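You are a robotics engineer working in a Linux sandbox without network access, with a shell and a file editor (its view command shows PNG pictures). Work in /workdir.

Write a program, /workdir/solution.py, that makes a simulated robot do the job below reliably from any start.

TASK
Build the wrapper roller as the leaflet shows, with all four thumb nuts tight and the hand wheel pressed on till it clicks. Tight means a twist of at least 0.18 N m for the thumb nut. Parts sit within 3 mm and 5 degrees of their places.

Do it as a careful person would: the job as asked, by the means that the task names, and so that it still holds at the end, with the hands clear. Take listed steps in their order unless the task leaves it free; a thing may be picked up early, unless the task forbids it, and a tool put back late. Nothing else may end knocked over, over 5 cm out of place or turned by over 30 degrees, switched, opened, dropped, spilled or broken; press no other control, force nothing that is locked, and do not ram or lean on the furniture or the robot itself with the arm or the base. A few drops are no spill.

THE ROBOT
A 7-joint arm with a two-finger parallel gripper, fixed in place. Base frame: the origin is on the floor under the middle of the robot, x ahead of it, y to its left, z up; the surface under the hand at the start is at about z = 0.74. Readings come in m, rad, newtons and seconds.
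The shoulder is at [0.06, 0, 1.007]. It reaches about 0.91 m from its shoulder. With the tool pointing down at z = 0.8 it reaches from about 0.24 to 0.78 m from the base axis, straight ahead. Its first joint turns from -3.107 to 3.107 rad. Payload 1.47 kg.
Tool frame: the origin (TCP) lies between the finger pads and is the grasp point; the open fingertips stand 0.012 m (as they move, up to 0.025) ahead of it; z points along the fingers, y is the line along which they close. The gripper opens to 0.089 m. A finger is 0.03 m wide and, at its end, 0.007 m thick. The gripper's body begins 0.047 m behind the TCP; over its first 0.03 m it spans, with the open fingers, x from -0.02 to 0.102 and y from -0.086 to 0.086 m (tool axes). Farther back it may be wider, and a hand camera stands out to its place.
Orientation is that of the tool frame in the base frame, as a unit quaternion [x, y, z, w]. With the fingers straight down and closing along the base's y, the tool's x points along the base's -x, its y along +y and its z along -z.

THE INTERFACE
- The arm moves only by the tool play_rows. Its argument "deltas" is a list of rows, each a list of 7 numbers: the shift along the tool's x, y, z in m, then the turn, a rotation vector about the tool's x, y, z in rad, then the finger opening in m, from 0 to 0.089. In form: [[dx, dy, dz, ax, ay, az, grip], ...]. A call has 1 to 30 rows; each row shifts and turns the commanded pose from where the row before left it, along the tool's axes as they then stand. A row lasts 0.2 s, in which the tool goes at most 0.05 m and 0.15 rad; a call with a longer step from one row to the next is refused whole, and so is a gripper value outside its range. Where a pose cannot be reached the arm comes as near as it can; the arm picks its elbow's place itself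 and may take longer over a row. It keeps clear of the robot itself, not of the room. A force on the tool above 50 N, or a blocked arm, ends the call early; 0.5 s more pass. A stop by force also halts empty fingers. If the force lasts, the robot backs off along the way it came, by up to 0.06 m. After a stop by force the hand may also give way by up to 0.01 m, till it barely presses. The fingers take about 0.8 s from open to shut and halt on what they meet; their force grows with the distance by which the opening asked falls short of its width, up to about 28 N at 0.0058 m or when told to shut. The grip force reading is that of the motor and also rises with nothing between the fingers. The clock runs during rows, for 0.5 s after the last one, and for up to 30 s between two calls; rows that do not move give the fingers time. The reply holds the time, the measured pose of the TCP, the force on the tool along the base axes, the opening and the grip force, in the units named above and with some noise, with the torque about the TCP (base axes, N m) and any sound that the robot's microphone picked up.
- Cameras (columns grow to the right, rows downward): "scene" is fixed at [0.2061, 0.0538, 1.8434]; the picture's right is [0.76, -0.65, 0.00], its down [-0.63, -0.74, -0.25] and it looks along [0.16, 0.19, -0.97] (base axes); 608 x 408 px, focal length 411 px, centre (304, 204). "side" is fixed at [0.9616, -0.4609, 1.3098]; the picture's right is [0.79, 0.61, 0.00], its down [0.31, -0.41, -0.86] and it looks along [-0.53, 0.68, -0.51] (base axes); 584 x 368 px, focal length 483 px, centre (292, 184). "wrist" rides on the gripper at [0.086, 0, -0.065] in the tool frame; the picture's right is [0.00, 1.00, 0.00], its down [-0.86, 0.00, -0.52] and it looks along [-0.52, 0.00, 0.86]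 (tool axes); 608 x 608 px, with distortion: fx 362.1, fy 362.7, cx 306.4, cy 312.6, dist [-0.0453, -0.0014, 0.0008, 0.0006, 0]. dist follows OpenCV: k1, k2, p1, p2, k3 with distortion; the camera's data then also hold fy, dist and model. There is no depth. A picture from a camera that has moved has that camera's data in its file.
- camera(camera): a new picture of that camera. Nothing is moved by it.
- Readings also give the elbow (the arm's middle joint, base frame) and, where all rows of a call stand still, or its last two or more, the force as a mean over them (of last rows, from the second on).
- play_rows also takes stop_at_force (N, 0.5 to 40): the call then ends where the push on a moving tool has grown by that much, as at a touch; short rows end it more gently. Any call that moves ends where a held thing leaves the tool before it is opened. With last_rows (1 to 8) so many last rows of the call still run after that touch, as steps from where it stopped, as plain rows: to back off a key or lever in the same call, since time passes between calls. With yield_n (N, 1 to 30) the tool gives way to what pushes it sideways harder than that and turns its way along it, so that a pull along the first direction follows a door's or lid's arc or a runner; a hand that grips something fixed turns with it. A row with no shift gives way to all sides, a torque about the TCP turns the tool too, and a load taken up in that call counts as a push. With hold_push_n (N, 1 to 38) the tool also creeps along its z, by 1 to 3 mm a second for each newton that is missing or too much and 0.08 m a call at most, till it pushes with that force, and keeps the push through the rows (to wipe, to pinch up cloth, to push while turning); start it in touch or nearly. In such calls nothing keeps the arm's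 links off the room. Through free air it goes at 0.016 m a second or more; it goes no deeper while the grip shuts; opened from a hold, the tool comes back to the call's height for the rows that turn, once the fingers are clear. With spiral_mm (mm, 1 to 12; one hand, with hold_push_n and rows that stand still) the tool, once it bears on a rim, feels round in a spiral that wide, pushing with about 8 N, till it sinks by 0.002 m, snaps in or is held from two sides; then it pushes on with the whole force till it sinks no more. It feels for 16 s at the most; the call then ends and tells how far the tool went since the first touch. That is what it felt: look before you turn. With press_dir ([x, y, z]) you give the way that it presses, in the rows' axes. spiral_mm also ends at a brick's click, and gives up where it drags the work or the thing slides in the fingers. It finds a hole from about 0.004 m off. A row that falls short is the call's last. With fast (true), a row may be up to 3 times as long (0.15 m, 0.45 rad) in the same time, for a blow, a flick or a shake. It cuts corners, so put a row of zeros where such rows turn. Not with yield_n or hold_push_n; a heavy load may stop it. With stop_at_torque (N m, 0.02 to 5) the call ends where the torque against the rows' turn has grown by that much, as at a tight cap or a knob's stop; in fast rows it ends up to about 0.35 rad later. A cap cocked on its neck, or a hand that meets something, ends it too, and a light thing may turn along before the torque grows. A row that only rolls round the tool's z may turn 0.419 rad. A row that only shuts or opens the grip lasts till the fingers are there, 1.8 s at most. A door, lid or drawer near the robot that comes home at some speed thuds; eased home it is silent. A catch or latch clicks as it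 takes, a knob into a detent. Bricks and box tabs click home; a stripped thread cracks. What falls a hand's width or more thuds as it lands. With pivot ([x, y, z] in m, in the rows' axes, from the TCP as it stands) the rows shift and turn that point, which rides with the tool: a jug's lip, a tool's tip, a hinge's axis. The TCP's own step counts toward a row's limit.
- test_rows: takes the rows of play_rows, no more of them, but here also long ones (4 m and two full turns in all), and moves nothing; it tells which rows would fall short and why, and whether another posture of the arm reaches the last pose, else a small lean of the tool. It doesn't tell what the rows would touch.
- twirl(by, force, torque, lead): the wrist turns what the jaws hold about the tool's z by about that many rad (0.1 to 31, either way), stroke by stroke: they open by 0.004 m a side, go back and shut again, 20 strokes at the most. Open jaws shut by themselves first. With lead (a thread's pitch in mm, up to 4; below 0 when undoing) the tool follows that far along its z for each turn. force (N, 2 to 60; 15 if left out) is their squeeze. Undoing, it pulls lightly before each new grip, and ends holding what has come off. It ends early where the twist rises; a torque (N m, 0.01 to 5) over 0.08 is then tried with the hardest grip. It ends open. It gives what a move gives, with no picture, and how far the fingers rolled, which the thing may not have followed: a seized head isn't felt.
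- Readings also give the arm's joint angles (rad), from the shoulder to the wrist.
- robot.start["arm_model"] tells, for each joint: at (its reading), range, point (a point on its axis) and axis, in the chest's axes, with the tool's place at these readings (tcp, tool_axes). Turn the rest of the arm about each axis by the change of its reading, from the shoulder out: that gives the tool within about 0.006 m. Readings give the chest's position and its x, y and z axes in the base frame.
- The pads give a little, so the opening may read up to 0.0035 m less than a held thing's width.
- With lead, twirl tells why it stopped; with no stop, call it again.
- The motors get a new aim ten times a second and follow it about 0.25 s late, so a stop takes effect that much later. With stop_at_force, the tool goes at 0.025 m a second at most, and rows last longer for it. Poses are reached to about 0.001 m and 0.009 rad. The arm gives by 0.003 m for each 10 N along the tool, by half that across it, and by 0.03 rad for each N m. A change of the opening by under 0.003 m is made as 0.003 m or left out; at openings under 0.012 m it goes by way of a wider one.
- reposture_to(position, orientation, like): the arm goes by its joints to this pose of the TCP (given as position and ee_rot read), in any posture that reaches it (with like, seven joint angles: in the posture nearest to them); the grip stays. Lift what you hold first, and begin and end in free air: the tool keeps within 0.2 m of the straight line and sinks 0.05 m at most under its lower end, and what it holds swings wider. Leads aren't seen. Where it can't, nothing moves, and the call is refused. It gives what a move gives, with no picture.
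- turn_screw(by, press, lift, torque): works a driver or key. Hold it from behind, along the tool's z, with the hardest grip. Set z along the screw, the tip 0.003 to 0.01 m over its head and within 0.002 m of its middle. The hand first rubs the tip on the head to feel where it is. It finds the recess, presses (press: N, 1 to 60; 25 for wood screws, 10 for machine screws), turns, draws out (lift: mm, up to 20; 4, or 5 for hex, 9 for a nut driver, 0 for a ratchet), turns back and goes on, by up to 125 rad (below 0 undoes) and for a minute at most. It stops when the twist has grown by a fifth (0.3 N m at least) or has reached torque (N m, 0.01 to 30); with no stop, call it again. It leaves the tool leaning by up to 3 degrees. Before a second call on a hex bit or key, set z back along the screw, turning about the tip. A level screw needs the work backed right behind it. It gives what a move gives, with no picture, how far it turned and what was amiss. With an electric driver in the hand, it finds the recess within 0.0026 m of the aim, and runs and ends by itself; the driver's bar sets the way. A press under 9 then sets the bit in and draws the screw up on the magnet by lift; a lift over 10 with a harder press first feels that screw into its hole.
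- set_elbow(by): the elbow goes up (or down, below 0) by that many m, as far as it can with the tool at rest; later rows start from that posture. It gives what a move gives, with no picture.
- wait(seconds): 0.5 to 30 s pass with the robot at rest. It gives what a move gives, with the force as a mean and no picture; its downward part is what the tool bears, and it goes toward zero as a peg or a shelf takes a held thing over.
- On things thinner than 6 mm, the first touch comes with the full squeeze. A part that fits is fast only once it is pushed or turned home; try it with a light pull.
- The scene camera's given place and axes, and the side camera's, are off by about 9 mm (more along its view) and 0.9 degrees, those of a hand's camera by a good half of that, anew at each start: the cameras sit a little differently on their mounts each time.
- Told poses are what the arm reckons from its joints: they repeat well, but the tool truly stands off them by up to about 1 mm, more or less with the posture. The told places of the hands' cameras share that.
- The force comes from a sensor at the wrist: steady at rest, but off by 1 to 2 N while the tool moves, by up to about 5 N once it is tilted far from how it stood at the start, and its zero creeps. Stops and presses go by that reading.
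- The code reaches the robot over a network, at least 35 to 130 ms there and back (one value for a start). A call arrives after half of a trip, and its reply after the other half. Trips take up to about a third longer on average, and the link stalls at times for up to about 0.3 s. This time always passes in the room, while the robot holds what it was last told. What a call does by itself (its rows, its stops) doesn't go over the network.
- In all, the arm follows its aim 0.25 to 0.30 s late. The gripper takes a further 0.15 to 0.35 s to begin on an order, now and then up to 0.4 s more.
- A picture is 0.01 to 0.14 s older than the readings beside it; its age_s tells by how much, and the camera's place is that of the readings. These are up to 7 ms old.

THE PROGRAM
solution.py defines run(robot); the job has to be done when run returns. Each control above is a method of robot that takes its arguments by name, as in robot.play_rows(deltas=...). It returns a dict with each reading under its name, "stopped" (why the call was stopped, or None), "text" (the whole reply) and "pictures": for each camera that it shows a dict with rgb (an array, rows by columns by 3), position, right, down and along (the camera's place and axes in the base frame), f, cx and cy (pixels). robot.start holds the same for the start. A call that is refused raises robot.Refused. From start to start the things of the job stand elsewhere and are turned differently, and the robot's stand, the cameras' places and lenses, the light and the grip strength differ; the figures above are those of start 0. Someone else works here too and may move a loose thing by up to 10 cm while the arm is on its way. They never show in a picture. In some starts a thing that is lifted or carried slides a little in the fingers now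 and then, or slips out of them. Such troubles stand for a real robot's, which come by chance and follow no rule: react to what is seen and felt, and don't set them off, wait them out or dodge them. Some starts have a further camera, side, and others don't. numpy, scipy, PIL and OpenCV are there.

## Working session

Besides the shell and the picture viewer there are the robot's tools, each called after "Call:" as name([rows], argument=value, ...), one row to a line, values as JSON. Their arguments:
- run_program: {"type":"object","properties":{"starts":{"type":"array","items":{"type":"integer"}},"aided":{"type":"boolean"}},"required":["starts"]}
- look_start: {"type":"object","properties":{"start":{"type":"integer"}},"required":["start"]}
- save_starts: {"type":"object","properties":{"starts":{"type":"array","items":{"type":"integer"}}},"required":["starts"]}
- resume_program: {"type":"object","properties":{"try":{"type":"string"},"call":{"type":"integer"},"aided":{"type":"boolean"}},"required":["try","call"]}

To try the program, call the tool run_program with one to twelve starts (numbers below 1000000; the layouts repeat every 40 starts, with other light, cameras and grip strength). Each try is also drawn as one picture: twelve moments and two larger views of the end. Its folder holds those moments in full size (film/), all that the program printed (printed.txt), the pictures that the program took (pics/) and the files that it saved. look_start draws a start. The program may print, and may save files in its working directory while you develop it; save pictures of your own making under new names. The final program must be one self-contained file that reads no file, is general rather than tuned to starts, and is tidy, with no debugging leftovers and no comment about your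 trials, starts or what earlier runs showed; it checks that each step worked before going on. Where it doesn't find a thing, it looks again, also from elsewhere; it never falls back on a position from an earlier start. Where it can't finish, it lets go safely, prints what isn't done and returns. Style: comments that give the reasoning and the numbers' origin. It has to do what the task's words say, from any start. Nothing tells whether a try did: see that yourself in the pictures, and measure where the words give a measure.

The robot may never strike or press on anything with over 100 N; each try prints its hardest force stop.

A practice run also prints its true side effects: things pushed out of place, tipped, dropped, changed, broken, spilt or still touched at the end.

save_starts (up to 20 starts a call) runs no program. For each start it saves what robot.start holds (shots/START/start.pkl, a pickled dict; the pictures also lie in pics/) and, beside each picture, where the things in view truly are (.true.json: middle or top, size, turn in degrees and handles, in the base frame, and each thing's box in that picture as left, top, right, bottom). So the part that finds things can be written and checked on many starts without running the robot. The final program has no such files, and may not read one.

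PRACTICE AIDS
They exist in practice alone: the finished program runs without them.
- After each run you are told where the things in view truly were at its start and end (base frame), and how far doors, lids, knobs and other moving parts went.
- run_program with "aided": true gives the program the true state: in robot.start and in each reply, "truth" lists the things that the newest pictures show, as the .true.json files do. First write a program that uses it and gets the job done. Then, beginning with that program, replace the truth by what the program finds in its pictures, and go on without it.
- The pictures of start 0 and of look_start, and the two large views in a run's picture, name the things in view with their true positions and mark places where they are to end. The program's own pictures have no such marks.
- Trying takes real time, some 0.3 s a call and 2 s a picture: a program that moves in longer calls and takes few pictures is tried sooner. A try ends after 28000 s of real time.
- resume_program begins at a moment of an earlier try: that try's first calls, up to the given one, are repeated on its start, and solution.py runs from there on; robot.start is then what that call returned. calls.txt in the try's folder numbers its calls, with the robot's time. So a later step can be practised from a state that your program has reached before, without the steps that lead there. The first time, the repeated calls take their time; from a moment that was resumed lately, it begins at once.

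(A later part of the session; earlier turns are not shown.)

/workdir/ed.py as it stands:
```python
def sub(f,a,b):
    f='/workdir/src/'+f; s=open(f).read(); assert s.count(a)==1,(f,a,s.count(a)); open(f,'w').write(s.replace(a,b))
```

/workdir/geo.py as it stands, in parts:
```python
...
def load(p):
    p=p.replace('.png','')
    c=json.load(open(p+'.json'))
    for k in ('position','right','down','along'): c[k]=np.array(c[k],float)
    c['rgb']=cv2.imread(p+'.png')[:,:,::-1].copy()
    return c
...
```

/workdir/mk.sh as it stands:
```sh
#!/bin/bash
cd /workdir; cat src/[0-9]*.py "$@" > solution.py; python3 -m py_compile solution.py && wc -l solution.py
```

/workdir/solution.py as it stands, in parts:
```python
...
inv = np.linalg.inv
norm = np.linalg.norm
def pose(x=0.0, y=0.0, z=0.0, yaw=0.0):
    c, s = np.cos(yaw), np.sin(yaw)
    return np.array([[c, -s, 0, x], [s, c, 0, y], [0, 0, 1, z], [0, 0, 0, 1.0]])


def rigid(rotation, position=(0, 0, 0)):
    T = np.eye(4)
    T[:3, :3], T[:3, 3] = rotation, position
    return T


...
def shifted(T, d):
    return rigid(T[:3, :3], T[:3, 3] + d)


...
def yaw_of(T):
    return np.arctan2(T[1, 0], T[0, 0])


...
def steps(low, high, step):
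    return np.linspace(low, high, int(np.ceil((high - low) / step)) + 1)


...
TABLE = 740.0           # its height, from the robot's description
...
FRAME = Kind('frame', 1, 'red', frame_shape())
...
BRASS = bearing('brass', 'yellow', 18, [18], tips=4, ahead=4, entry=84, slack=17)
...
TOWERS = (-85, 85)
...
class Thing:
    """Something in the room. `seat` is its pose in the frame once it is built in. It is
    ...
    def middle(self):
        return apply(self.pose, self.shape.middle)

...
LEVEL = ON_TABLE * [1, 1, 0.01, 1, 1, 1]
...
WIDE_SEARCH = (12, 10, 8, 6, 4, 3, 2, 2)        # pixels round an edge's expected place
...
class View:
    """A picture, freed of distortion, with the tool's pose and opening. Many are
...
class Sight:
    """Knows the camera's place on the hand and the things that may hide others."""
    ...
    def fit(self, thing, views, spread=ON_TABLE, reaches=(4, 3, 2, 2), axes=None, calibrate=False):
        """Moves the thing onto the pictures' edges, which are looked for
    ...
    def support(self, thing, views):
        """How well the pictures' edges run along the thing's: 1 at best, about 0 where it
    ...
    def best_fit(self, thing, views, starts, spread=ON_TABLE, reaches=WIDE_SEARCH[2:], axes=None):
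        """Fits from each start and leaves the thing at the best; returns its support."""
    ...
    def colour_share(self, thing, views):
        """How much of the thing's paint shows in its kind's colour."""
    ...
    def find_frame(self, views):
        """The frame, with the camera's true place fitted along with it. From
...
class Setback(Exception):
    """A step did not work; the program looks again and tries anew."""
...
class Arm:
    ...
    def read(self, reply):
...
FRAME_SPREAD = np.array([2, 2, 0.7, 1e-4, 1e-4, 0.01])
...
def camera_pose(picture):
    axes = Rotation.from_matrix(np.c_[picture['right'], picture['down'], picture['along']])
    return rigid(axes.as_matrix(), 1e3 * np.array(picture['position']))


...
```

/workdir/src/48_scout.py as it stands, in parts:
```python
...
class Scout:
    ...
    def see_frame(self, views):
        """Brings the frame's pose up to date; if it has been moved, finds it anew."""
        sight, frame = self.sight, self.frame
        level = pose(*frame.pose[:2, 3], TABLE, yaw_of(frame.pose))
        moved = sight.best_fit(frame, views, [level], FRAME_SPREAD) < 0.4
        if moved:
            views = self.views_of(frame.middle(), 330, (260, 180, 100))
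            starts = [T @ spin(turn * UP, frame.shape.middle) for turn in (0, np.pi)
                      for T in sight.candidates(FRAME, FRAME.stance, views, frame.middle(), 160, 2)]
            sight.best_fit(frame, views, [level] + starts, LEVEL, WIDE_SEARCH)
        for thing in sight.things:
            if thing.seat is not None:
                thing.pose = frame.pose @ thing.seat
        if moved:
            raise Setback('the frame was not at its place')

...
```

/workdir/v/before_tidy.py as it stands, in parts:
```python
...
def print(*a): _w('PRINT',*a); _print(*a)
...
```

View /tmp/m34.png

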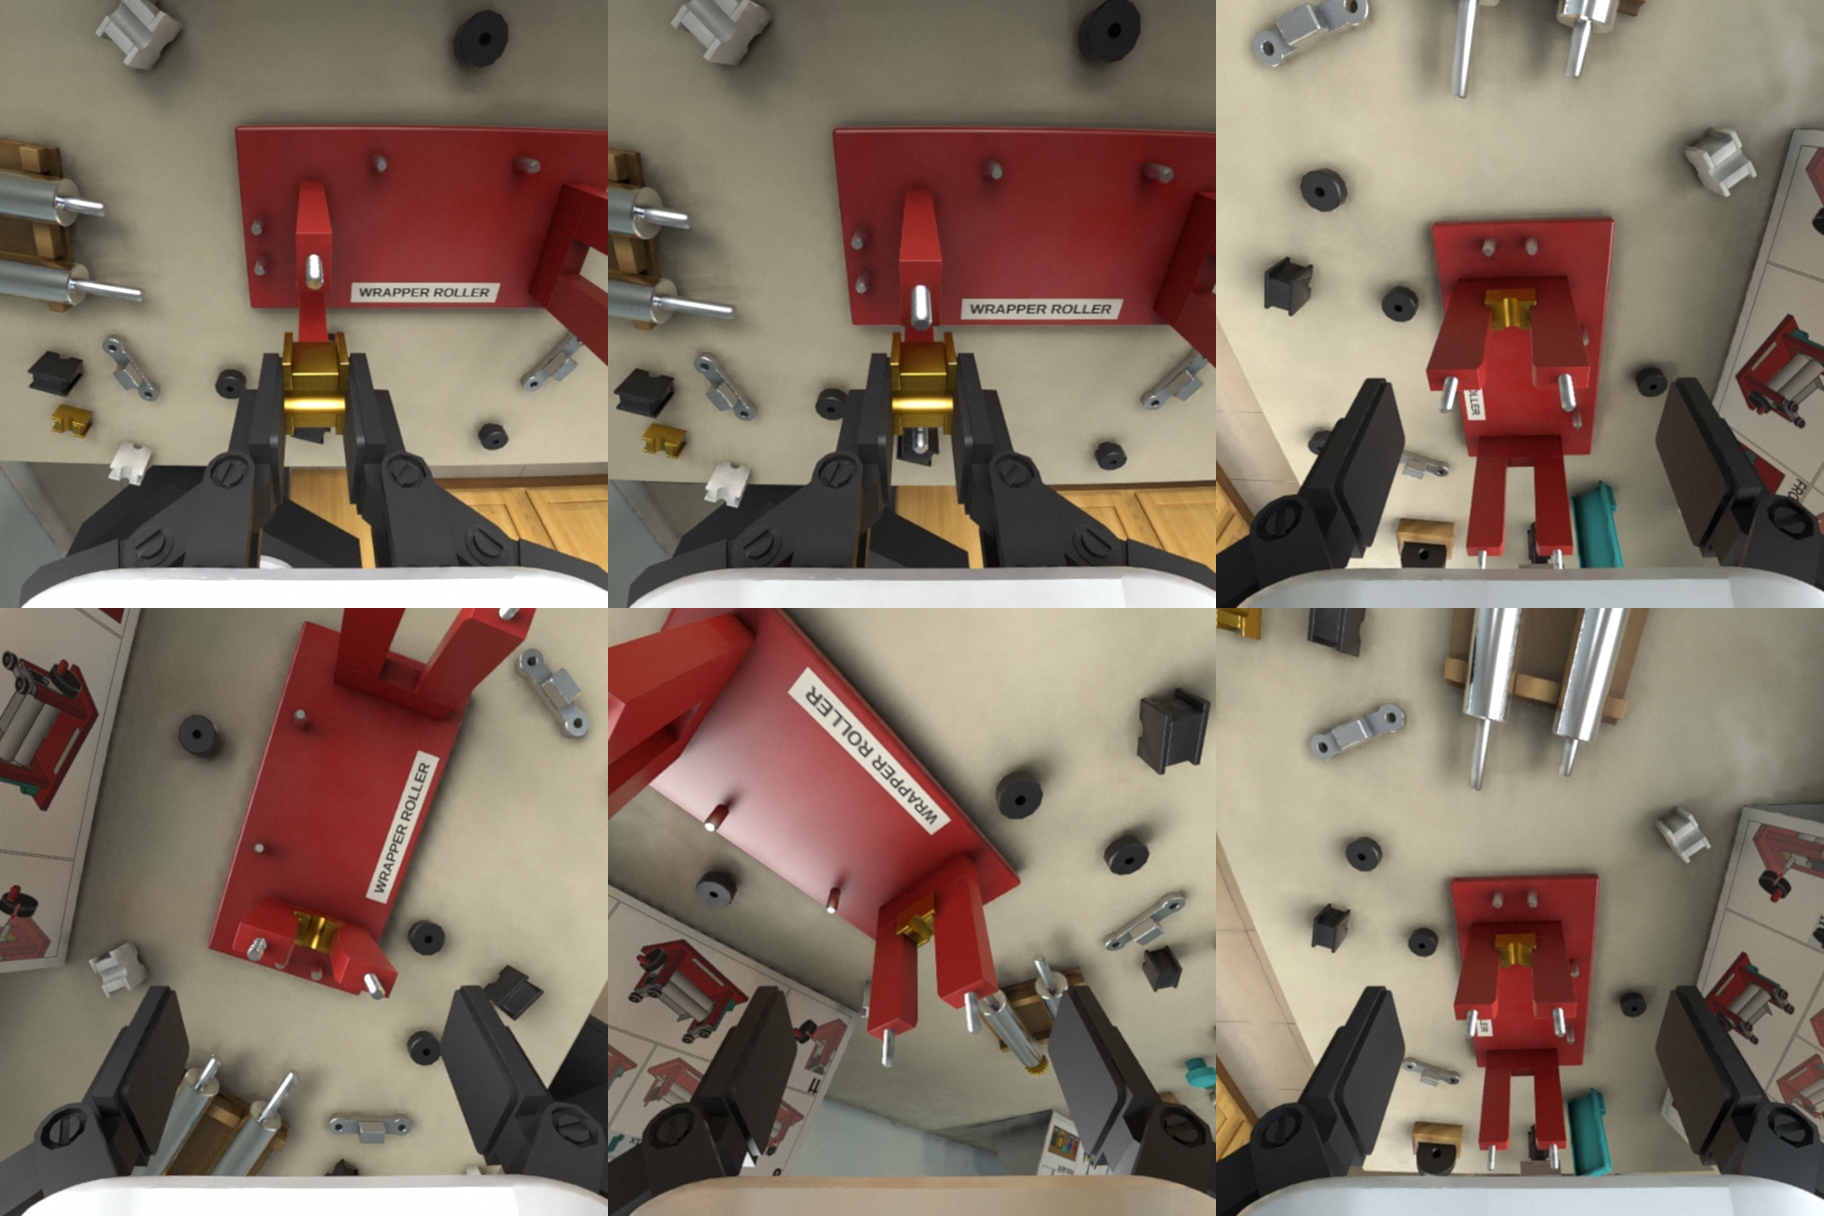

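```bash
cd /workdir; cat runs/040_start34/pics/139_wrist.json | head -c 900; echo; ls runs/040_start34/pics | head -8; grep -n "def support" -B2 -A40 solution.py; grep -n "def best_fit" -A22 solution.py; grep -n "class View" -A40 solution.py; grep -n "def edges" -A32 solution.py; grep -n "^STEPS" -A10 solution.py; grep -n "^BRASS" -A4 solution.py; ls *.py | head -50
```

```text
{"position": [0.4008, 0.3912, 0.9834], "right": [0.6982, 0.7159, -0.0038], "down": [0.6139, -0.596, 0.5177], "along": [0.3684, -0.3637, -0.8556], "f": 362.1, "cx": 306.4, "cy": 312.6, "fy": 362.7, "dist": [-0.0453, -0.0014, 0.0008, 0.0006, 0], "model": "radial", "age_s": 0.03}
000_scene.json
000_scene.png
000_side.json
000_side.png
000_wrist.json
000_wrist.png
007_wrist.json
007_wrist.png
707-                self.mount = self.mount @ twist(change[6:])
708-
709:    def support(self, thing, views):
710-        """How well the pictures' edges run along the thing's: 1 at best, about 0 where it
711-        is not. Little of it in view counts for little. Some edges are always too faint to
712-        show, so a true fit has 0.5 to 0.85; all limits on it lie just under that range."""
713-        total, amount = 0.0, 8.0
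714-        for view in views:
715-            _, P, normals, weight = self.edges(thing, view)
716-            if len(P):
717-                uv = view.pixels(P)[:, None]
718-                across, along = (norm(np.diff(sample(view.image, uv + d[:, None] * [[-1], [1]]), axis=1)[:, 0], axis=1)
719-                                 for d in (normals, normals[:, ::-1] * [-1, 1]))
720-                total += weight @ ((across ** 2 - along ** 2) / (across ** 2 + along ** 2 + 5 ** 2))
721-                amount += weight.sum()
722-        return total / amount
723-
724-    def best_fit(self, thing, views, starts, spread=ON_TABLE, reaches=WIDE_SEARCH[2:], axes=None):
725-        """Fits from each start and leaves the thing at the best; returns its support."""
726-        options = []
727-        for start in starts:
728-            thing.pose = start
729-            self.fit(thing, views, spread, reaches, axes)
730-            options.append((self.support(thing, views), thing.pose))
731-        support, thing.pose = max(options, key=lambda o: o[0])
732-        return support
733-
734-    def colour_share(self, thing, views):
735-        """How much of the thing's paint shows in its kind's colour."""
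736-        skin, hits = thing.shape.paint(thing.pose[2, :3]), [0]
737-        for view in views:
738-            M = inv(self.camera(view)) @ thing.pose
739-            X = skin[self.shown(apply(thing.pose, skin), view, thing) & ~thing.shape.hides(skin, inv(M)[:3, 3])]
740-            if len(X):
741-                hits += list(sample(view.of_colour(thing.kind.colour), view.pixels(apply(M, X))[None])[0])
742-        return np.mean(hits)
743-
744-    def plan_fields(self, views, colour, corner, cells, cell, heights):
745-        """The edges and a colour of all views, laid onto level planes. What truly
746-        lies at a plane's height falls into one place; all else thins out."""
747-        fields = np.zeros((len(heights), 4, cells, cells), np.float32)
748-        flags = cv2.INTER_LINEAR | cv2.WARP_INVERSE_MAP
749-        for view in views:
724:    def best_fit(self, thing, views, starts, spread=ON_TABLE, reaches=WIDE_SEARCH[2:], axes=None):
725-        """Fits from each start and leaves the thing at the best; returns its support."""
726-        options = []
727-        for start in starts:
728-            thing.pose = start
729-            self.fit(thing, views, spread, reaches, axes)
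730-            options.append((self.support(thing, views), thing.pose))
731-        support, thing.pose = max(options, key=lambda o: o[0])
732-        return support
733-
734-    def colour_share(self, thing, views):
735-        """How much of the thing's paint shows in its kind's colour."""
736-        skin, hits = thing.shape.paint(thing.pose[2, :3]), [0]
737-        for view in views:
738-            M = inv(self.camera(view)) @ thing.pose
739-            X = skin[self.shown(apply(thing.pose, skin), view, thing) & ~thing.shape.hides(skin, inv(M)[:3, 3])]
740-            if len(X):
741-                hits += list(sample(view.of_colour(thing.kind.colour), view.pixels(apply(M, X))[None])[0])
742-        return np.mean(hits)
743-
744-    def plan_fields(self, views, colour, corner, cells, cell, heights):
745-        """The edges and a colour of all views, laid onto level planes. What truly
746-        lies at a plane's height falls into one place; all else thins out."""
600:class View:
601-    """A picture, freed of distortion, with the tool's pose and opening. Many are
602-    kept at a time, so of its colours only packed masks remain."""
603-
604-    def __init__(self, picture, tool, opening):
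605-        self.K = np.array([[picture['f'], 0, picture['cx']],
606-                           [0, picture.get('fy', picture['f']), picture['cy']], [0, 0, 1]])
607-        rgb = np.array(picture['rgb'], np.float32)
608-        grid = cv2.initUndistortRectifyMap(self.K, np.array(picture.get('dist', [0.0] * 5)), None,
609-                                           self.K, rgb.shape[1::-1], cv2.CV_32FC1)
610-        rgb = cv2.GaussianBlur(cv2.remap(rgb, *grid, cv2.INTER_CUBIC).clip(0, 255), (0, 0), 0.6)
611-        # The root lifts the faint edges of black parts.
612-        self.image = 16 * np.sqrt(rgb + 8)
613-        tint = tint_of(rgb)
614-        masks = {name: cv2.inRange(tint, *np.array(ranges, float).T) for name, ranges in COLOURS.items()}
615-        masks['any'] = (abs(cv2.GaussianBlur(tint, (0, 0), 1)) > [0.6, 0.25, 0.12]).any(2)
616-        self.masks = {name: np.packbits(mask, 1) for name, mask in masks.items()}
617-        self.tool, self.fingers = tool, finger_shape(round(opening))
618-
619-    def pixels(self, P):
620-        return (P / P[:, 2:].clip(1)) @ self.K[:2].T
621-
622-    def of_colour(self, name):
623-        return np.float32(np.unpackbits(self.masks[name], 1, self.image.shape[1]))
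624-
625-    def nearest_edges(self, uv, normals, reach):
626-        """For each pixel, the way along its normal to the likeliest edge, and
627-        that edge's weight from 0 to 1."""
628-        along = np.arange(-reach - 1, reach + 1.1, 0.5)
629-        lines = uv[:, None] + normals[:, None] * along[:, None]
630-        aside = normals[:, None, ::-1] * [-1, 1]
631-        profile = sum(sample(self.image, lines + k * aside) for k in (-1, 0, 1)) / 3
632-        slope = norm(profile[:, 2:] - profile[:, :-2], axis=2)
633-        before, peak, after, along = slope[:, :-2], slope[:, 1:-1], slope[:, 2:], along[2:-2]
634-        merit = np.sqrt(peak) * np.exp(-0.5 * (along / (0.6 * reach)) ** 2)
635-        # Slopes under 3 grey levels are grain; from 18 on an edge counts in full.
636-        merit *= (peak > before) & (peak >= after) & (peak > 3)
637-        best = np.arange(len(uv)), merit.argmax(1)
638-        fine = 0.25 * (before - after)[best] / (before - 2 * peak + after)[best].clip(None, -1e-6)
639-        return along[best[1]] + fine.clip(-0.5, 0.5), (merit[best] > 0) * (peak[best] / 18).clip(0, 1)
640-
664:    def edges(self, thing, view):
665-        """The thing's edge points in view: in its own and the camera's axes,
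666-        with their normals in the picture and a weight by their length there."""
667-        M = inv(self.camera(view)) @ thing.pose
668-        i = thing.shape.outline(inv(M)[:3, 3])
669-        i = i[self.shown(apply(thing.pose, thing.shape.points[i]), view, thing)]
670-        X = thing.shape.points[i]
671-        run = view.pixels(apply(M, X + thing.shape.spans[i])) - view.pixels(apply(M, X))
672-        length = norm(run, axis=1) + 1e-9
673-        return X, apply(M, X), run[:, ::-1] * [1, -1] / length[:, None], (length / 3).clip(0, 1)
674-
675-    def fit(self, thing, views, spread=ON_TABLE, reaches=(4, 3, 2, 2), axes=None, calibrate=False):
676-        """Moves the thing onto the pictures' edges, which are looked for
677-        within `reaches` pixels in turn. `spread` holds along `axes` (level ones
678-        through the thing by default). To `calibrate` moves the camera too."""
679-        axes = pose(*thing.pose[:3, 3]) if axes is None else axes
680-        start = thing.pose
681-        stiffness = np.r_[spread, MOUNT_SPREAD * (1 if calibrate else 1e-6)] ** -2.0
682-        for reach in reaches:
683-            rows, gaps, weights = [], [], []
684-            for view in views:
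685-                X, P, normals, weight = self.edges(thing, view)
686-                if len(X):
687-                    gap, strength = view.nearest_edges(view.pixels(P), normals, reach)
688-                    # Pixels along the normal for each mm that the point moves before the camera.
689-                    g = normals * np.diag(view.K)[:2] / P[:, 2:]
690-                    g = np.c_[g, -(g * P[:, :2]).sum(1) / P[:, 2]]
691-                    h, Q = g @ (inv(self.camera(view)) @ axes)[:3, :3], apply(inv(axes) @ thing.pose, X)
692-                    rows.append(np.c_[h, np.cross(Q, h), -g, -np.cross(P, g)])
693-                    gaps.append(gap)
694-                    weights.append(weight * strength)
695-            if not rows:
696-                return
516:STEPS = ([(BRASS, pose(x, 0, 40)) for x in TOWERS] + [(DRIVE, pose(z=57))]
517-         + [(WHITE, pose(x, 0, 58)) for x in TOWERS] + [(UPPER, pose(z=88))]
518-         + [(BLACK, pose(x, 0, 89)) for x in TOWERS] + [(GUARD, pose(-120, 0, 14))]
519-         + [(YOKE, pose(x, 0, 118)) for x in TOWERS]
520-         + [(NUT, pose(x, 28 * s, NUT_DOWN + 6)) for x in TOWERS for s in BOTH]
521-         + [(FEED, pose(0, 52.6, 14)), (WHEEL, pose(112, 0, 57))])
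522-
523-
524-class Thing:
525-    """Something in the room. `seat` is its pose in the frame once it is built in. It is
526-    `unsure` till it has been seen from near by; `relays` counts how often it was set down."""
488:BRASS = bearing('brass', 'yellow', 18, [18], tips=4, ahead=4, entry=84, slack=17)
489-# The others must get past the top of the roller below, 13.7 mm over their seat, where a flange can catch.
490-WHITE = bearing('white', 'white', 31, [0, 31], tips=9, ahead=0, entry=66, slack=3.5)
491-BLACK = bearing('black', 'black', 28, [0], tips=8, ahead=0, entry=35, slack=3.5)
492-DRIVE = roller('drive', 'blue', 120, 71)
base.py
ds.py
dv.py
ed.py
ev.py
geo.py
lst.py
m_frame.py
m_parts.py
mfit.py
mont.py
rv.py
solution.py
st.py
t.py
t10.py
t11.py
t12.py
t13.py
t14.py
t15.py
t16.py
t17.py
t18.py
t19.py
t2.py
t20.py
t21.py
t22.py
t23.py
t24.py
t25.py
t26.py
t27.py
t28.py
t29.py
t3.py
t30.py
t31.py
t32.py
t33.py
t34.py
t35.py
t4.py
t5.py
t6.py
t7.py
t8.py
t9.py
```

```bash
cd /workdir; export OMP_NUM_THREADS=1 OPENBLAS_NUM_THREADS=1; cat > r34.py <<'E'
import sys,glob,json,numpy as np,time
from PIL import Image
import solution as S
from solution import *
d='runs/040_start34/pics/'
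fs=sorted(glob.glob(d+'*wrist.png'),key=lambda f:int(f.split('/')[-1].split('_')[0]))
def pic(f):
    p=json.load(open(f[:-3]+'json')); p['rgb']=np.array(Image.open(f).convert('RGB')); return p
p0=pic(fs[0])
mount=rigid(Rotation.from_matrix(np.c_[[0,1,0],[-0.86,0,-0.52],[-0.52,0,0.86]]).as_matrix(),np.array([86,0,-65.]))
sight=Sight(mount)
V=[View(pic(f),camera_pose(pic(f))@inv(mount),89 if i not in(17,18,19) else 26) for i,f in enumerate(fs[:27])]
t=time.time()
frame=sight.find_frame(V[1:12]); frame.seat=pose(); sight.things.append(frame)
sight.fit(frame,V[1:17],LEVEL,WIDE_SEARCH[1:],calibrate=True)
print('frame',frame.pose[:3,3],np.degrees(yaw_of(frame.pose)),time.time()-t)
import pickle; pickle.dump((sight.mount,frame.pose),open('/tmp/f34.pkl','wb'))
for x in TOWERS:
  for idx in ([20],[21],[22],[20,21],[20,21,22],[23]):
    views=[V[i] for i in idx]
    level=pose(*frame.pose[:2,3],TABLE,yaw_of(frame.pose))
    fsup=sight.best_fit(frame,views,[level],FRAME_SPREAD)
    thing=Thing(BRASS,frame.pose@pose(x,0,40)); sight.things.append(thing)
    out=thing.kind.entry/norm(thing.kind.entry); spread=np.r_[0.7+4*out,0.03,0.03,0.03]
    seated,axes=thing.pose,rigid(frame.pose[:3,:3],thing.middle())
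    s0=sight.support(thing,views)
    h=sight.best_fit(thing,views,[seated],spread,(4,3,2,2),axes); ho=thing.middle()-axes[:3,3]; cs=sight.colour_share(thing,views)
    starts=[shifted(seated,d*axes[:3,:3]@out) for d in steps(4,norm(thing.kind.entry),4)]
    p=sight.best_fit(thing,views,starts,spread,(4,3,2,2),axes); po=thing.middle()-axes[:3,3]
    print(x,idx,'frame %.2f'%fsup,frame.pose[:2,3].round(1),'raw %.2f home %.2f'%(s0,h),ho.round(1),'col %.2f'%cs,'proud %.2f'%p,po.round(1))
    sight.things.remove(thing)
E
timeout 200 python3 r34.py
```

```text
frame [543.9927759  245.63141956 739.9999662 ] -45.02497499027939 6.558232069015503
-85 [20] frame 0.43 [541.9 247. ] raw 0.19 home 0.19 [-0. -0.  0.] col 0.68 proud 0.16 [-0.1  0.1  1.1]
-85 [21] frame 0.41 [542.1 246.9] raw 0.19 home 0.19 [ 0.  -0.  -0.4] col 0.45 proud 0.24 [0.  0.1 8. ]
-85 [22] frame 0.31 [540.3 245.8] raw 0.18 home 0.18 [-0.  -0.  -0.6] col 0.80 proud 0.14 [ 0.1 -0.   3.1]
-85 [20, 21] frame 0.72 [539.4 244.6] raw 0.58 home 0.60 [-0.  -0.2 -0.2] col 0.75 proud 0.59 [-0.1 -0.1  0.1]
-85 [20, 21, 22] frame 0.73 [539.5 244.6] raw 0.57 home 0.61 [ 0.  -0.2 -0.3] col 0.88 proud 0.60 [-0.  -0.2 -0.1]
-85 [23] frame 0.71 [539.6 244.7] raw 0.54 home 0.55 [-0.1 -0.  -0.2] col 0.85 proud 0.54 [-0.1  0.1  0.2]
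85 [20] frame 0.72 [539.7 244.4] raw 0.08 home 0.11 [ 0.  -0.   1.2] col 0.00 proud 0.12 [ 0.1 -0.  11.6]
85 [21] frame 0.72 [539.2 244.6] raw -0.06 home -0.06 [ 0.   0.1 -0.3] col 0.00 proud 0.13 [ 0.3  0.2 32.5]
85 [22] frame 0.73 [539.8 244.8] raw 0.29 home 0.26 [-0.2  0.3 -0.3] col 0.00 proud 0.30 [-0.3  0.4  1.9]
85 [20, 21] frame 0.73 [539.4 244.6] raw -0.00 home 0.01 [0.1 0.  1.2] col 0.00 proud 0.05 [ 0.3  0.3 32.4]
85 [20, 21, 22] frame 0.73 [539.5 244.6] raw 0.11 home 0.11 [-0.2  0.3  0.5] col 0.00 proud 0.12 [-0.3  0.4  1.9]
85 [23] frame 0.71 [539.6 244.7] raw 0.12 home 0.15 [ 0.  -0.   1.2] col 0.00 proud 0.14 [ 0.  -0.  11.2]
```

```bash
cd /workdir; export OMP_NUM_THREADS=1 OPENBLAS_NUM_THREADS=1; python3 - <<'E'
from ed import sub
sub('48_scout.py',"""        moved = sight.best_fit(frame, views, [level], FRAME_SPREAD) < 0.4
        if moved:
""","""        support, near = sight.best_fit(frame, views, [level], FRAME_SPREAD), frame.pose
        if support < 0.6:
            # A part that catches can drag the frame by some mm. The fit reaches only
            # about 3 mm, so it is begun from all round, and a clearly better one counts.
            starts = [shifted(level, radius * np.array([np.cos(way), np.sin(way), 0]))
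                      for radius, ways in ((4, 6), (8, 10)) for way in np.arange(ways) * 2 * np.pi / ways]
            sight.best_fit(frame, views, starts, FRAME_SPREAD)
            support, frame.pose = max((support, near), (sight.best_fit(frame, views, [frame.pose], FRAME_SPREAD) - 0.06,
                                                        frame.pose), key=lambda fit: fit[0])
        moved = support < 0.4
        if moved:
""")
E
./mk.sh; grep -n "^def best" -A4 solution.py; grep -n "^WIDE_SEARCH\|^LEVEL" solution.py
cat > r34b.py <<'E'
exec(open('r34.py').read().split("t=time.time()")[0])
import pickle
sight.mount,F0=pickle.load(open('/tmp/f34.pkl','rb'))
frame=Thing(FRAME,F0); frame.seat=pose(); sight.things.append(frame)
class Fake(Scout):
    def __init__(s): s.sight,s.frame=sight,frame
    def views_of(s,*a): raise Setback('moved')
sc=Fake()
for idx in ([18],[19],[20],[21],[22],[20,21],[20,21,22]):
    views=[V[i] for i in idx]; frame.pose=F0
    thing=Thing(BRASS,frame.pose@pose(-85,0,40)); thing.seat=pose(-85,0,40)
    if idx[0]>19: sight.things.append(thing)
    t=time.time()
    try: sc.see_frame(views)
    except Setback as e: print(e)
    t=time.time()-t
    out=thing.kind.entry/norm(thing.kind.entry); spread=np.r_[0.7+4*out,0.03,0.03,0.03]
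    h=sight.best_fit(thing,views,[thing.pose],spread,(4,3,2,2),rigid(frame.pose[:3,:3],thing.middle()))
    print(idx,frame.pose[:3,3].round(1),np.degrees(yaw_of(frame.pose)).round(2),'frame %.2f brass %.2f  %.1fs'%(sight.support(frame,views),h,t))
    if idx[0]>19: sight.things.remove(thing)
E
timeout 100 python3 r34b.py
```

```text
2029 solution.py
80:def best(options):
81-    """Of pairs of merit and choice, the best that has a merit; else None."""
82-    return max((o for o in options if o and o[0] is not None), key=lambda o: o[0], default=None)
83-
84-
--
1191:def best_turn(kind, T, hold, way, gape, obstacles, need):
1192-    """The merit of the best among a part's like poses, and the tool's pose for it."""
1193-    found, tools = None, [T @ turn @ hold.tool for turn in kind.alike]
1194-    # Other things being equal, the fingers close level and the wrist is in the middle of its roll.
1195-    tools = [(12 * abs(tool[2, 1]) + 0.3 * abs(polar(tool)[5]) + obstacles.doubt(tool), tool)
557:LEVEL = ON_TABLE * [1, 1, 0.01, 1, 1, 1]
561:WIDE_SEARCH = (12, 10, 8, 6, 4, 3, 2, 2)        # pixels round an edge's expected place
[18] [544.2 245.6 740. ] -44.94 frame 0.73 brass 0.21  0.1s
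[19] [544.  245.5 739.7] -45.01 frame 0.69 brass 0.41  0.1s
[20] [539.8 244.4 739.6] -42.62 frame 0.77 brass 0.62  1.7s
[21] [539.3 244.6 740. ] -42.66 frame 0.76 brass 0.51  1.6s
[22] [539.  244.6 739.3] -43.24 frame 0.75 brass 0.59  1.7s
[20, 21] [539.4 244.6 740.1] -42.67 frame 0.77 brass 0.60  3.4s
[20, 21, 22] [539.5 244.6 739.9] -42.69 frame 0.77 brass 0.61  5.1s
```

```bash
cd /workdir; export OMP_NUM_THREADS=1 OPENBLAS_NUM_THREADS=1; python3 - <<'E'
from ed import sub
sub('48_scout.py',"""            # A part that catches can drag the frame by some mm. The fit reaches only
            # about 3 mm, so it is begun from all round, and a clearly better one counts.
            starts = [shifted(level, radius * np.array([np.cos(way), np.sin(way), 0]))
                      for radius, ways in ((4, 6), (8, 10)) for way in np.arange(ways) * 2 * np.pi / ways]
            sight.best_fit(frame, views, starts, FRAME_SPREAD)
            support, frame.pose = max((support, near), (sight.best_fit(frame, views, [frame.pose], FRAME_SPREAD) - 0.06,
                                                        frame.pose), key=lambda fit: fit[0])
""","""            # A part that catches can drag the frame by some mm. One fit reaches only about
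            # 3 mm, so more are begun from all round; a good and clearly better one counts.
            starts = [shifted(level, radius * np.array([np.cos(way), np.sin(way), 0]))
                      for radius, ways in ((4, 6), (8, 10)) for way in np.arange(ways) * 2 * np.pi / ways]
            sight.best_fit(frame, views, starts, FRAME_SPREAD)
            wider = sight.best_fit(frame, views, [frame.pose], FRAME_SPREAD)
            support, frame.pose = (wider, frame.pose) if wider > max(support + 0.06, 0.55) else (support, near)
""")
E
./mk.sh; cat >> r34b.py <<'E'
# large moves have to be told as such, or be followed
G=frame.pose
for d in ([15,0,0],[0,15,0],[30,0,0],[0,-30,0],[-60,0,0],[7,5,0]):
  for idx in ([20],[21]):
    frame.pose=G@pose(*d)
    try: sc.see_frame([V[i] for i in idx]); r='followed'
    except Setback as e: r='moved'
    print(d,idx,r,norm(frame.pose[:2,3]-G[:2,3]).round(1),'%.2f'%sight.support(frame,[V[i] for i in idx]))
E
timeout 150 python3 r34b.py; python3 -m pyflakes solution.py 2>/dev/null; awk 'length>120' solution.py | wc -l; diff v/final_a.py solution.py; cp solution.py v/final_b.py
```

```text
2029 solution.py
[18] [544.2 245.6 740. ] -44.94 frame 0.73 brass 0.21  0.1s
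[19] [544.  245.5 739.7] -45.01 frame 0.69 brass 0.41  0.1s
[20] [539.8 244.4 739.6] -42.62 frame 0.77 brass 0.62  1.8s
[21] [539.3 244.6 740. ] -42.66 frame 0.76 brass 0.51  1.6s
[22] [539.  244.6 739.3] -43.24 frame 0.75 brass 0.59  1.7s
[20, 21] [539.4 244.6 740.1] -42.67 frame 0.77 brass 0.60  3.3s
[20, 21, 22] [539.5 244.6 739.9] -42.69 frame 0.77 brass 0.61  5.1s
[15, 0, 0] [20] followed 0.4 0.72
[15, 0, 0] [21] moved 14.1 0.24
[0, 15, 0] [20] followed 0.1 0.72
[0, 15, 0] [21] moved 16.7 0.11
[30, 0, 0] [20] moved 30.3 0.23
[30, 0, 0] [21] moved 28.3 0.26
[0, -30, 0] [20] moved 27.2 0.27
[0, -30, 0] [21] moved 27.6 0.22
[-60, 0, 0] [20] moved 59.6 0.06
[-60, 0, 0] [21] moved 58.5 0.12
[7, 5, 0] [20] followed 0.3 0.72
[7, 5, 0] [21] followed 0.3 0.72
0
1654c1654,1663
<         moved = sight.best_fit(frame, views, [level], FRAME_SPREAD) < 0.4
---
>         support, near = sight.best_fit(frame, views, [level], FRAME_SPREAD), frame.pose
>         if support < 0.6:
>             # A part that catches can drag the frame by some mm. One fit reaches only about
>             # 3 mm, so more are begun from all round; a good and clearly better one counts.
>             starts = [shifted(level, radius * np.array([np.cos(way), np.sin(way), 0]))
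>                       for radius, ways in ((4, 6), (8, 10)) for way in np.arange(ways) * 2 * np.pi / ways]
>             sight.best_fit(frame, views, starts, FRAME_SPREAD)
>             wider = sight.best_fit(frame, views, [frame.pose], FRAME_SPREAD)
>             support, frame.pose = (wider, frame.pose) if wider > max(support + 0.06, 0.55) else (support, near)
>         moved = support < 0.4
```

Call:
run_program(starts=[36,37,38,39,34])

```text
start 36: the program ran to its end; ended at 2694 s after 1463 calls; force stops 0; side effects: none; picture: runs/041_start36/film.png
truly, at the start (base frame, m): red roller frame middle [0.569, -0.15, 0.809], turned -90.0 degrees; brass bearing middle [0.45, 0.04, 0.749], turned -74.0 degrees; brass bearing middle [0.434, -0.067, 0.749], turned 32.0 degrees; white bearing middle [0.387, 0.238, 0.755], turned -33.0 degrees; white bearing middle [0.355, 0.082, 0.755], turned 14.0 degrees; black bearing middle [0.353, 0.017, 0.754], turned -162.0 degrees; black bearing middle [0.71, 0.048, 0.754], turned -101.0 degrees; drive roller middle [0.54, 0.118, 0.761], turned -90.0 degrees; upper roller middle [0.6, 0.129, 0.761], turned -90.0 degrees; steel yoke middle [0.44, 0.133, 0.75], turned -2.0 degrees; steel yoke middle [0.396, -0.118, 0.75], turned -101.0 degrees; feed table middle [0.752, -0.496, 0.777], turned -154.0 degrees; teal gear guard middle [0.52, -0.473, 0.79], turned 155.0 degrees; thumb nut middle [0.423, -0.274, 0.749], turned -179.0 degrees; thumb nut middle [0.472, -0.277, 0.749], turned 81.0 degrees; thumb nut middle [0.464, -0.417, 0.749], turned 159.0 degrees
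truly, at the end (base frame, m): red roller frame middle [0.567, -0.149, 0.809], turned -89.0 degrees; brass bearing middle [0.557, -0.074, 0.789], turned -89.0 degrees; brass bearing middle [0.559, -0.245, 0.789], turned 90.0 degrees; white bearing middle [0.558, -0.074, 0.813], turned -89.0 degrees; white bearing middle [0.559, -0.244, 0.813], turned -90.0 degrees; black bearing middle [0.56, -0.244, 0.843], turned -89.0 degrees; black bearing middle [0.558, -0.074, 0.843], turned 91.0 degrees; drive roller middle [0.558, -0.165, 0.797], turned -180.0 degrees; upper roller middle [0.558, -0.154, 0.828], turned -159.0 degrees; steel yoke middle [0.557, -0.075, 0.868], turned -89.0 degrees; steel yoke middle [0.56, -0.245, 0.868], turned -89.0 degrees; feed table middle [0.61, -0.158, 0.791], turned 91.0 degrees; teal gear guard middle [0.557, -0.046, 0.804], turned -89.0 degrees; thumb nut middle [0.529, -0.075, 0.875], turned 178.0 degrees; thumb nut middle [0.532, -0.245, 0.875], turned 39.0 degrees; thumb nut middle [0.585, -0.074, 0.875], turned 172.0 degrees
Setback: the fingers missed the brass bearing
The wrapper roller is built.

start 37: the program ran to its end; ended at 2317 s after 1153 calls; force stops 0; side effects: none; picture: runs/041_start37/film.png
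truly, at the start (base frame, m): red roller frame middle [0.51, -0.105, 0.809], turned -89.0 degrees; brass bearing middle [0.41, 0.33, 0.749], turned 43.0 degrees; brass bearing middle [0.296, 0.027, 0.749], turned 131.0 degrees; white bearing middle [0.358, 0.201, 0.755], turned 8.0 degrees; white bearing middle [0.381, 0.127, 0.755], turned -1.0 degrees; black bearing middle [0.331, 0.078, 0.754], turned -64.0 degrees; black bearing middle [0.307, 0.28, 0.754], turned -29.0 degrees; drive roller middle [0.474, 0.212, 0.761], turned -92.0 degrees; upper roller middle [0.535, 0.221, 0.761], turned -92.0 degrees; steel yoke middle [0.357, -0.038, 0.75], turned 11.0 degrees; steel yoke middle [0.394, 0.056, 0.75], turned -28.0 degrees; feed table middle [0.575, -0.31, 0.777], turned -151.0 degrees; teal gear guard middle [0.345, -0.242, 0.79], turned 129.0 degrees; thumb nut middle [0.36, -0.121, 0.749], turned -17.0 degrees; thumb nut middle [0.375, -0.437, 0.749], turned -110.0 degrees; thumb nut middle [0.295, -0.032, 0.749], turned 80.0 degrees
truly, at the end (base frame, m): red roller frame middle [0.51, -0.105, 0.809], turned -89.0 degrees; brass bearing middle [0.5, -0.03, 0.789], turned 91.0 degrees; brass bearing middle [0.502, -0.2, 0.789], turned -89.0 degrees; white bearing middle [0.502, -0.2, 0.813], turned -89.0 degrees; white bearing middle [0.5, -0.03, 0.813], turned -89.0 degrees; black bearing middle [0.502, -0.2, 0.843], turned -89.0 degrees; black bearing middle [0.5, -0.03, 0.843], turned -89.0 degrees; drive roller middle [0.501, -0.121, 0.797], turned 171.0 degrees; upper roller middle [0.501, -0.11, 0.828], turned 1.0 degrees; steel yoke middle [0.503, -0.201, 0.868], turned 91.0 degrees; steel yoke middle [0.5, -0.03, 0.868], turned -89.0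 degrees; feed table middle [0.553, -0.114, 0.791], turned 91.0 degrees; teal gear guard middle [0.5, -0.002, 0.804], turned -89.0 degrees; thumb nut middle [0.528, -0.03, 0.875], turned -27.0 degrees; thumb nut middle [0.472, -0.03, 0.875], turned -65.0 degrees; thumb nut middle [0.531, -0.2, 0.875], turned 56.0 degrees
The wrapper roller is built.

start 38: the program ran to its end; ended at 2102 s after 1088 calls; force stops 0; side effects: none; picture: runs/041_start38/film.png
truly, at the start (base frame, m): red roller frame middle [0.472, 0.317, 0.809], turned -42.0 degrees; brass bearing middle [0.158, 0.375, 0.749], turned -114.0 degrees; brass bearing middle [0.127, 0.422, 0.749], turned -9.0 degrees; white bearing middle [0.078, 0.613, 0.755], turned 73.0 degrees; white bearing middle [0.271, 0.381, 0.755], turned 76.0 degrees; black bearing middle [0.462, 0.142, 0.754], turned -161.0 degrees; black bearing middle [0.368, 0.595, 0.754], turned 176.0 degrees; drive roller middle [0.254, 0.514, 0.761], turned -47.0 degrees; upper roller middle [0.291, 0.563, 0.761], turned -47.0 degrees; steel yoke middle [0.343, 0.203, 0.75], turned -75.0 degrees; steel yoke middle [0.319, 0.282, 0.75], turned 121.0 degrees; feed table middle [0.756, 0.143, 0.777], turned 76.0 degrees; teal gear guard middle [0.639, 0.32, 0.79], turned -69.0 degrees; thumb nut middle [0.21, 0.332, 0.749], turned -86.0 degrees; thumb nut middle [0.434, 0.065, 0.749], turned -91.0 degrees; thumb nut middle [0.675, 0.208, 0.749], turned 174.0 degrees
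truly, at the end (base frame, m): red roller frame middle [0.472, 0.317, 0.809], turned -42.0 degrees; brass bearing middle [0.537, 0.247, 0.789], turned 137.0 degrees; brass bearing middle [0.411, 0.362, 0.789], turned -42.0 degrees; white bearing middle [0.411, 0.361, 0.813], turned -42.0 degrees; white bearing middle [0.537, 0.247, 0.813], turned 138.0 degrees; black bearing middle [0.537, 0.247, 0.843], turned 138.0 degrees; black bearing middle [0.411, 0.362, 0.843], turned 138.0 degrees; drive roller middle [0.479, 0.3, 0.797], turned 48.0 degrees; upper roller middle [0.47, 0.307, 0.828], turned -94.0 degrees; steel yoke middle [0.538, 0.247, 0.868], turned -42.0 degrees; steel yoke middle [0.41, 0.362, 0.868], turned -42.0 degrees; feed table middle [0.509, 0.343, 0.791], turned -42.0 degrees; teal gear guard middle [0.391, 0.38, 0.804], turned -42.0 degrees; thumb nut middle [0.43, 0.382, 0.875], turned -125.0 degrees; thumb nut middle [0.556, 0.268, 0.875], turned -90.0 degrees; thumb nut middle [0.518, 0.227, 0.875], turned -137.0 degrees
The wrapper roller is built.

start 39: the program ran to its end; ended at 2523 s after 1330 calls; force stops 0; side effects: none; picture: runs/041_start39/film.png
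truly, at the start (base frame, m): red roller frame middle [0.548, 0.494, 0.809], turned -51.0 degrees; brass bearing middle [0.142, 0.647, 0.749], turned -132.0 degrees; brass bearing middle [0.282, 0.527, 0.749], turned -121.0 degrees; white bearing middle [0.187, 0.532, 0.755], turned 130.0 degrees; white bearing middle [0.145, 0.589, 0.755], turned -144.0 degrees; black bearing middle [0.415, 0.471, 0.754], turned 141.0 degrees; black bearing middle [0.391, 0.344, 0.754], turned -86.0 degrees; drive roller middle [0.322, 0.656, 0.761], turned -52.0 degrees; upper roller middle [0.362, 0.702, 0.761], turned -52.0 degrees; steel yoke middle [0.472, 0.204, 0.75], turned 65.0 degrees; steel yoke middle [0.212, 0.626, 0.75], turned -47.0 degrees; feed table middle [0.717, 0.291, 0.777], turned 155.0 degrees; teal gear guard middle [0.593, 0.28, 0.79], turned 60.0 degrees; thumb nut middle [0.349, 0.429, 0.749], turned 152.0 degrees; thumb nut middle [0.312, 0.48, 0.749], turned 45.0 degrees; thumb nut middle [0.749, 0.177, 0.749], turned -151.0 degrees
truly, at the end (base frame, m): red roller frame middle [0.525, 0.476, 0.809], turned -52.0 degrees; brass bearing middle [0.472, 0.53, 0.789], turned -52.0 degrees; brass bearing middle [0.577, 0.396, 0.789], turned 128.0 degrees; white bearing middle [0.577, 0.396, 0.813], turned 128.0 degrees; white bearing middle [0.472, 0.53, 0.813], turned 128.0 degrees; black bearing middle [0.577, 0.396, 0.843], turned 128.0 degrees; black bearing middle [0.472, 0.53, 0.843], turned -52.0 degrees; drive roller middle [0.528, 0.458, 0.797], turned -143.0 degrees; upper roller middle [0.523, 0.465, 0.828], turned -142.0 degrees; steel yoke middle [0.578, 0.395, 0.868], turned 128.0 degrees; steel yoke middle [0.472, 0.529, 0.868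], turned -52.0 degrees; feed table middle [0.566, 0.495, 0.791], turned 128.0 degrees; teal gear guard middle [0.454, 0.551, 0.804], turned -53.0 degrees; thumb nut middle [0.555, 0.378, 0.875], turned 103.0 degrees; thumb nut middle [0.45, 0.512, 0.875], turned -2.0 degrees; thumb nut middle [0.599, 0.413, 0.875], turned 169.0 degrees
Setback: the fingers missed the black bearing
The wrapper roller is built.

start 34: the program ran to its end; ended at 2435 s after 1300 calls; force stops 0; side effects: none; picture: runs/041_start34/film.png
truly, at the start (base frame, m): red roller frame middle [0.543, 0.261, 0.809], turned -45.0 degrees; brass bearing middle [0.187, 0.344, 0.749], turned -153.0 degrees; brass bearing middle [0.455, 0.125, 0.749], turned -112.0 degrees; white bearing middle [0.183, 0.271, 0.755], turned 23.0 degrees; white bearing middle [0.505, 0.458, 0.755], turned -93.0 degrees; black bearing middle [0.242, 0.382, 0.754], turned 26.0 degrees; black bearing middle [0.359, 0.183, 0.754], turned -155.0 degrees; drive roller middle [0.307, 0.461, 0.761], turned -56.0 degrees; upper roller middle [0.35, 0.504, 0.761], turned -56.0 degrees; steel yoke middle [0.558, 0.076, 0.75], turned -71.0 degrees; steel yoke middle [0.285, 0.334, 0.75], turned 155.0 degrees; feed table middle [0.783, 0.049, 0.777], turned -43.0 degrees; teal gear guard middle [0.742, 0.173, 0.79], turned -178.0 degrees; thumb nut middle [0.632, 0.324, 0.749], turned -45.0 degrees; thumb nut middle [0.429, 0.229, 0.749], turned -99.0 degrees; thumb nut middle [0.341, 0.264, 0.749], turned -150.0 degrees
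truly, at the end (base frame, m): red roller frame middle [0.543, 0.26, 0.809], turned -45.0 degrees; brass bearing middle [0.604, 0.187, 0.789], turned 134.0 degrees; brass bearing middle [0.484, 0.308, 0.789], turned -45.0 degrees; white bearing middle [0.605, 0.187, 0.813], turned -45.0 degrees; white bearing middle [0.484, 0.307, 0.813], turned 135.0 degrees; black bearing middle [0.605, 0.187, 0.843], turned -45.0 degrees; black bearing middle [0.484, 0.307, 0.843], turned 135.0 degrees; drive roller middle [0.549, 0.243, 0.797], turned 46.0 degrees; upper roller middle [0.542, 0.249, 0.828], turned -23.0 degrees; steel yoke middle [0.605, 0.187, 0.868], turned -46.0 degrees; steel yoke middle [0.485, 0.307, 0.868], turned 135.0 degrees; feed table middle [0.581, 0.284, 0.791], turned -45.0 degrees; teal gear guard middle [0.465, 0.328, 0.804], turned -45.0 degrees; thumb nut middle [0.624, 0.207, 0.875], turned 5.0 degrees; thumb nut middle [0.504, 0.327, 0.875], turned 34.0 degrees; thumb nut middle [0.585, 0.167, 0.875], turned -180.0 degrees
The wrapper roller is built.
```

```bash
cd /workdir; md5sum solution.py v/final_b.py runs/041_start36/solution.py; python3 -c "
from PIL import Image
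ims=[Image.open(f'runs/041_start{s}/film.png').convert('RGB') for s in (36,37,38,39,34)]
print(ims[0].size)
"; ls runs/041_start36/film; grep -n "open(\|import \|truth" solution.py; grep -ni "start [0-9]\|trial[s ]\|earlier run" solution.py | head
```

```text
f372af9d8bd90cb87051a0600a733810  solution.py
f372af9d8bd90cb87051a0600a733810  v/final_b.py
f372af9d8bd90cb87051a0600a733810  runs/041_start36/solution.py
(1280, 1000)
00_0s.png
01_45s.png
02_128s.png
03_230s.png
04_397s.png
05_607s.png
06_879s.png
07_1083s.png
08_1339s.png
09_1776s.png
10_2244s.png
11_2694s.png
10:import contextlib
11:import copy
12:import functools
13:import itertools
15:import cv2
16:import numpy as np
17:from scipy.spatial import cKDTree
18:from scipy.spatial.transform import Rotation
1690:        trials = [trial(*d * down, swing) for d in range(-5, 16, 5) for swing in (-0.3, 0, 0.3)]
1691:        trials += [trial(x, z, 0) for x in (-5, 5) for z in (0, 6)] + [trial(0, 0, 0, AS_TAKEN, 0)]
1692:        support, thing.pose = best(trials)[1]
```

View /workdir/runs/041_start39/film.png

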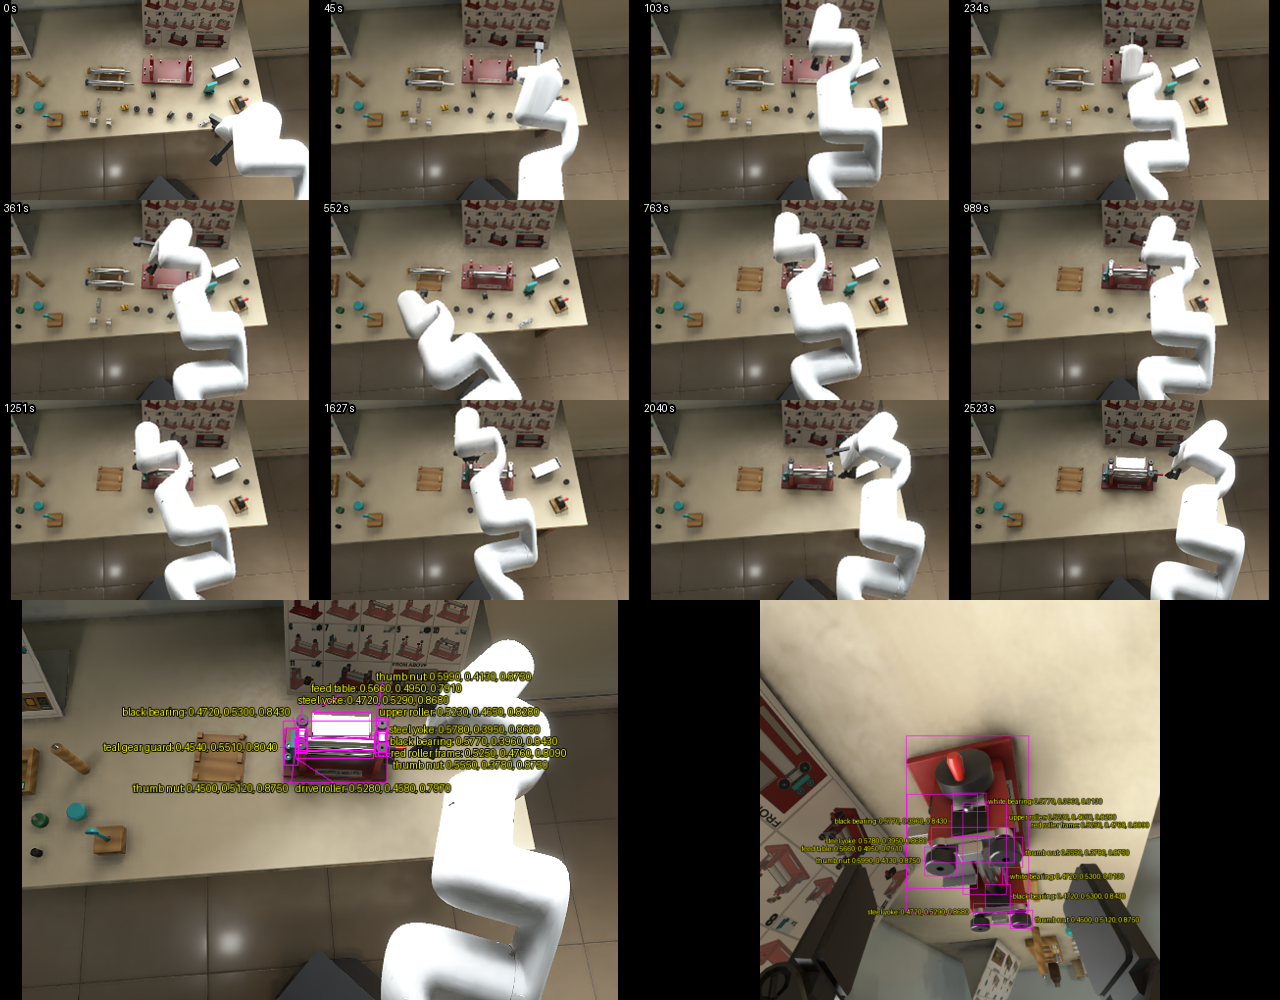

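```bash
cd /workdir; python3 -c "
from PIL import Image
import glob
W=Image.new('RGB',(608*2,608*2))
for i,s in enumerate((36,37,38,34)):
    fs=sorted(glob.glob(f'runs/041_start{s}/pics/*wrist.png'),key=lambda f:int(f.split('/')[-1].split('_')[0]))
    W.paste(Image.open(fs[-1]),(608*(i%2),608*(i//2)))
W.save('/tmp/ends.png')
"; for s in 30 31 32 33 35; do echo "== $s"; cat runs/040_start$s/printed.txt; done
```

```text
== 30
Setback: the fingers missed the yoke
The wrapper roller is built.
== 31
Setback: the fingers missed the brass bearing
The wrapper roller is built.
== 32
Setback: a part slipped out of the fingers
Setback: a part slipped out of the fingers
Setback: a part slipped out of the fingers
Setback: a part slipped out of the fingers
Setback: the yoke was not at its place
Setback: the fingers missed the yoke
Setback: the fingers missed the yoke
Setback: the yoke was not at its place
Setback: the yoke was not at its place
The wrapper roller is built.
== 33
The wrapper roller is built.
== 35
The wrapper roller is built.
```

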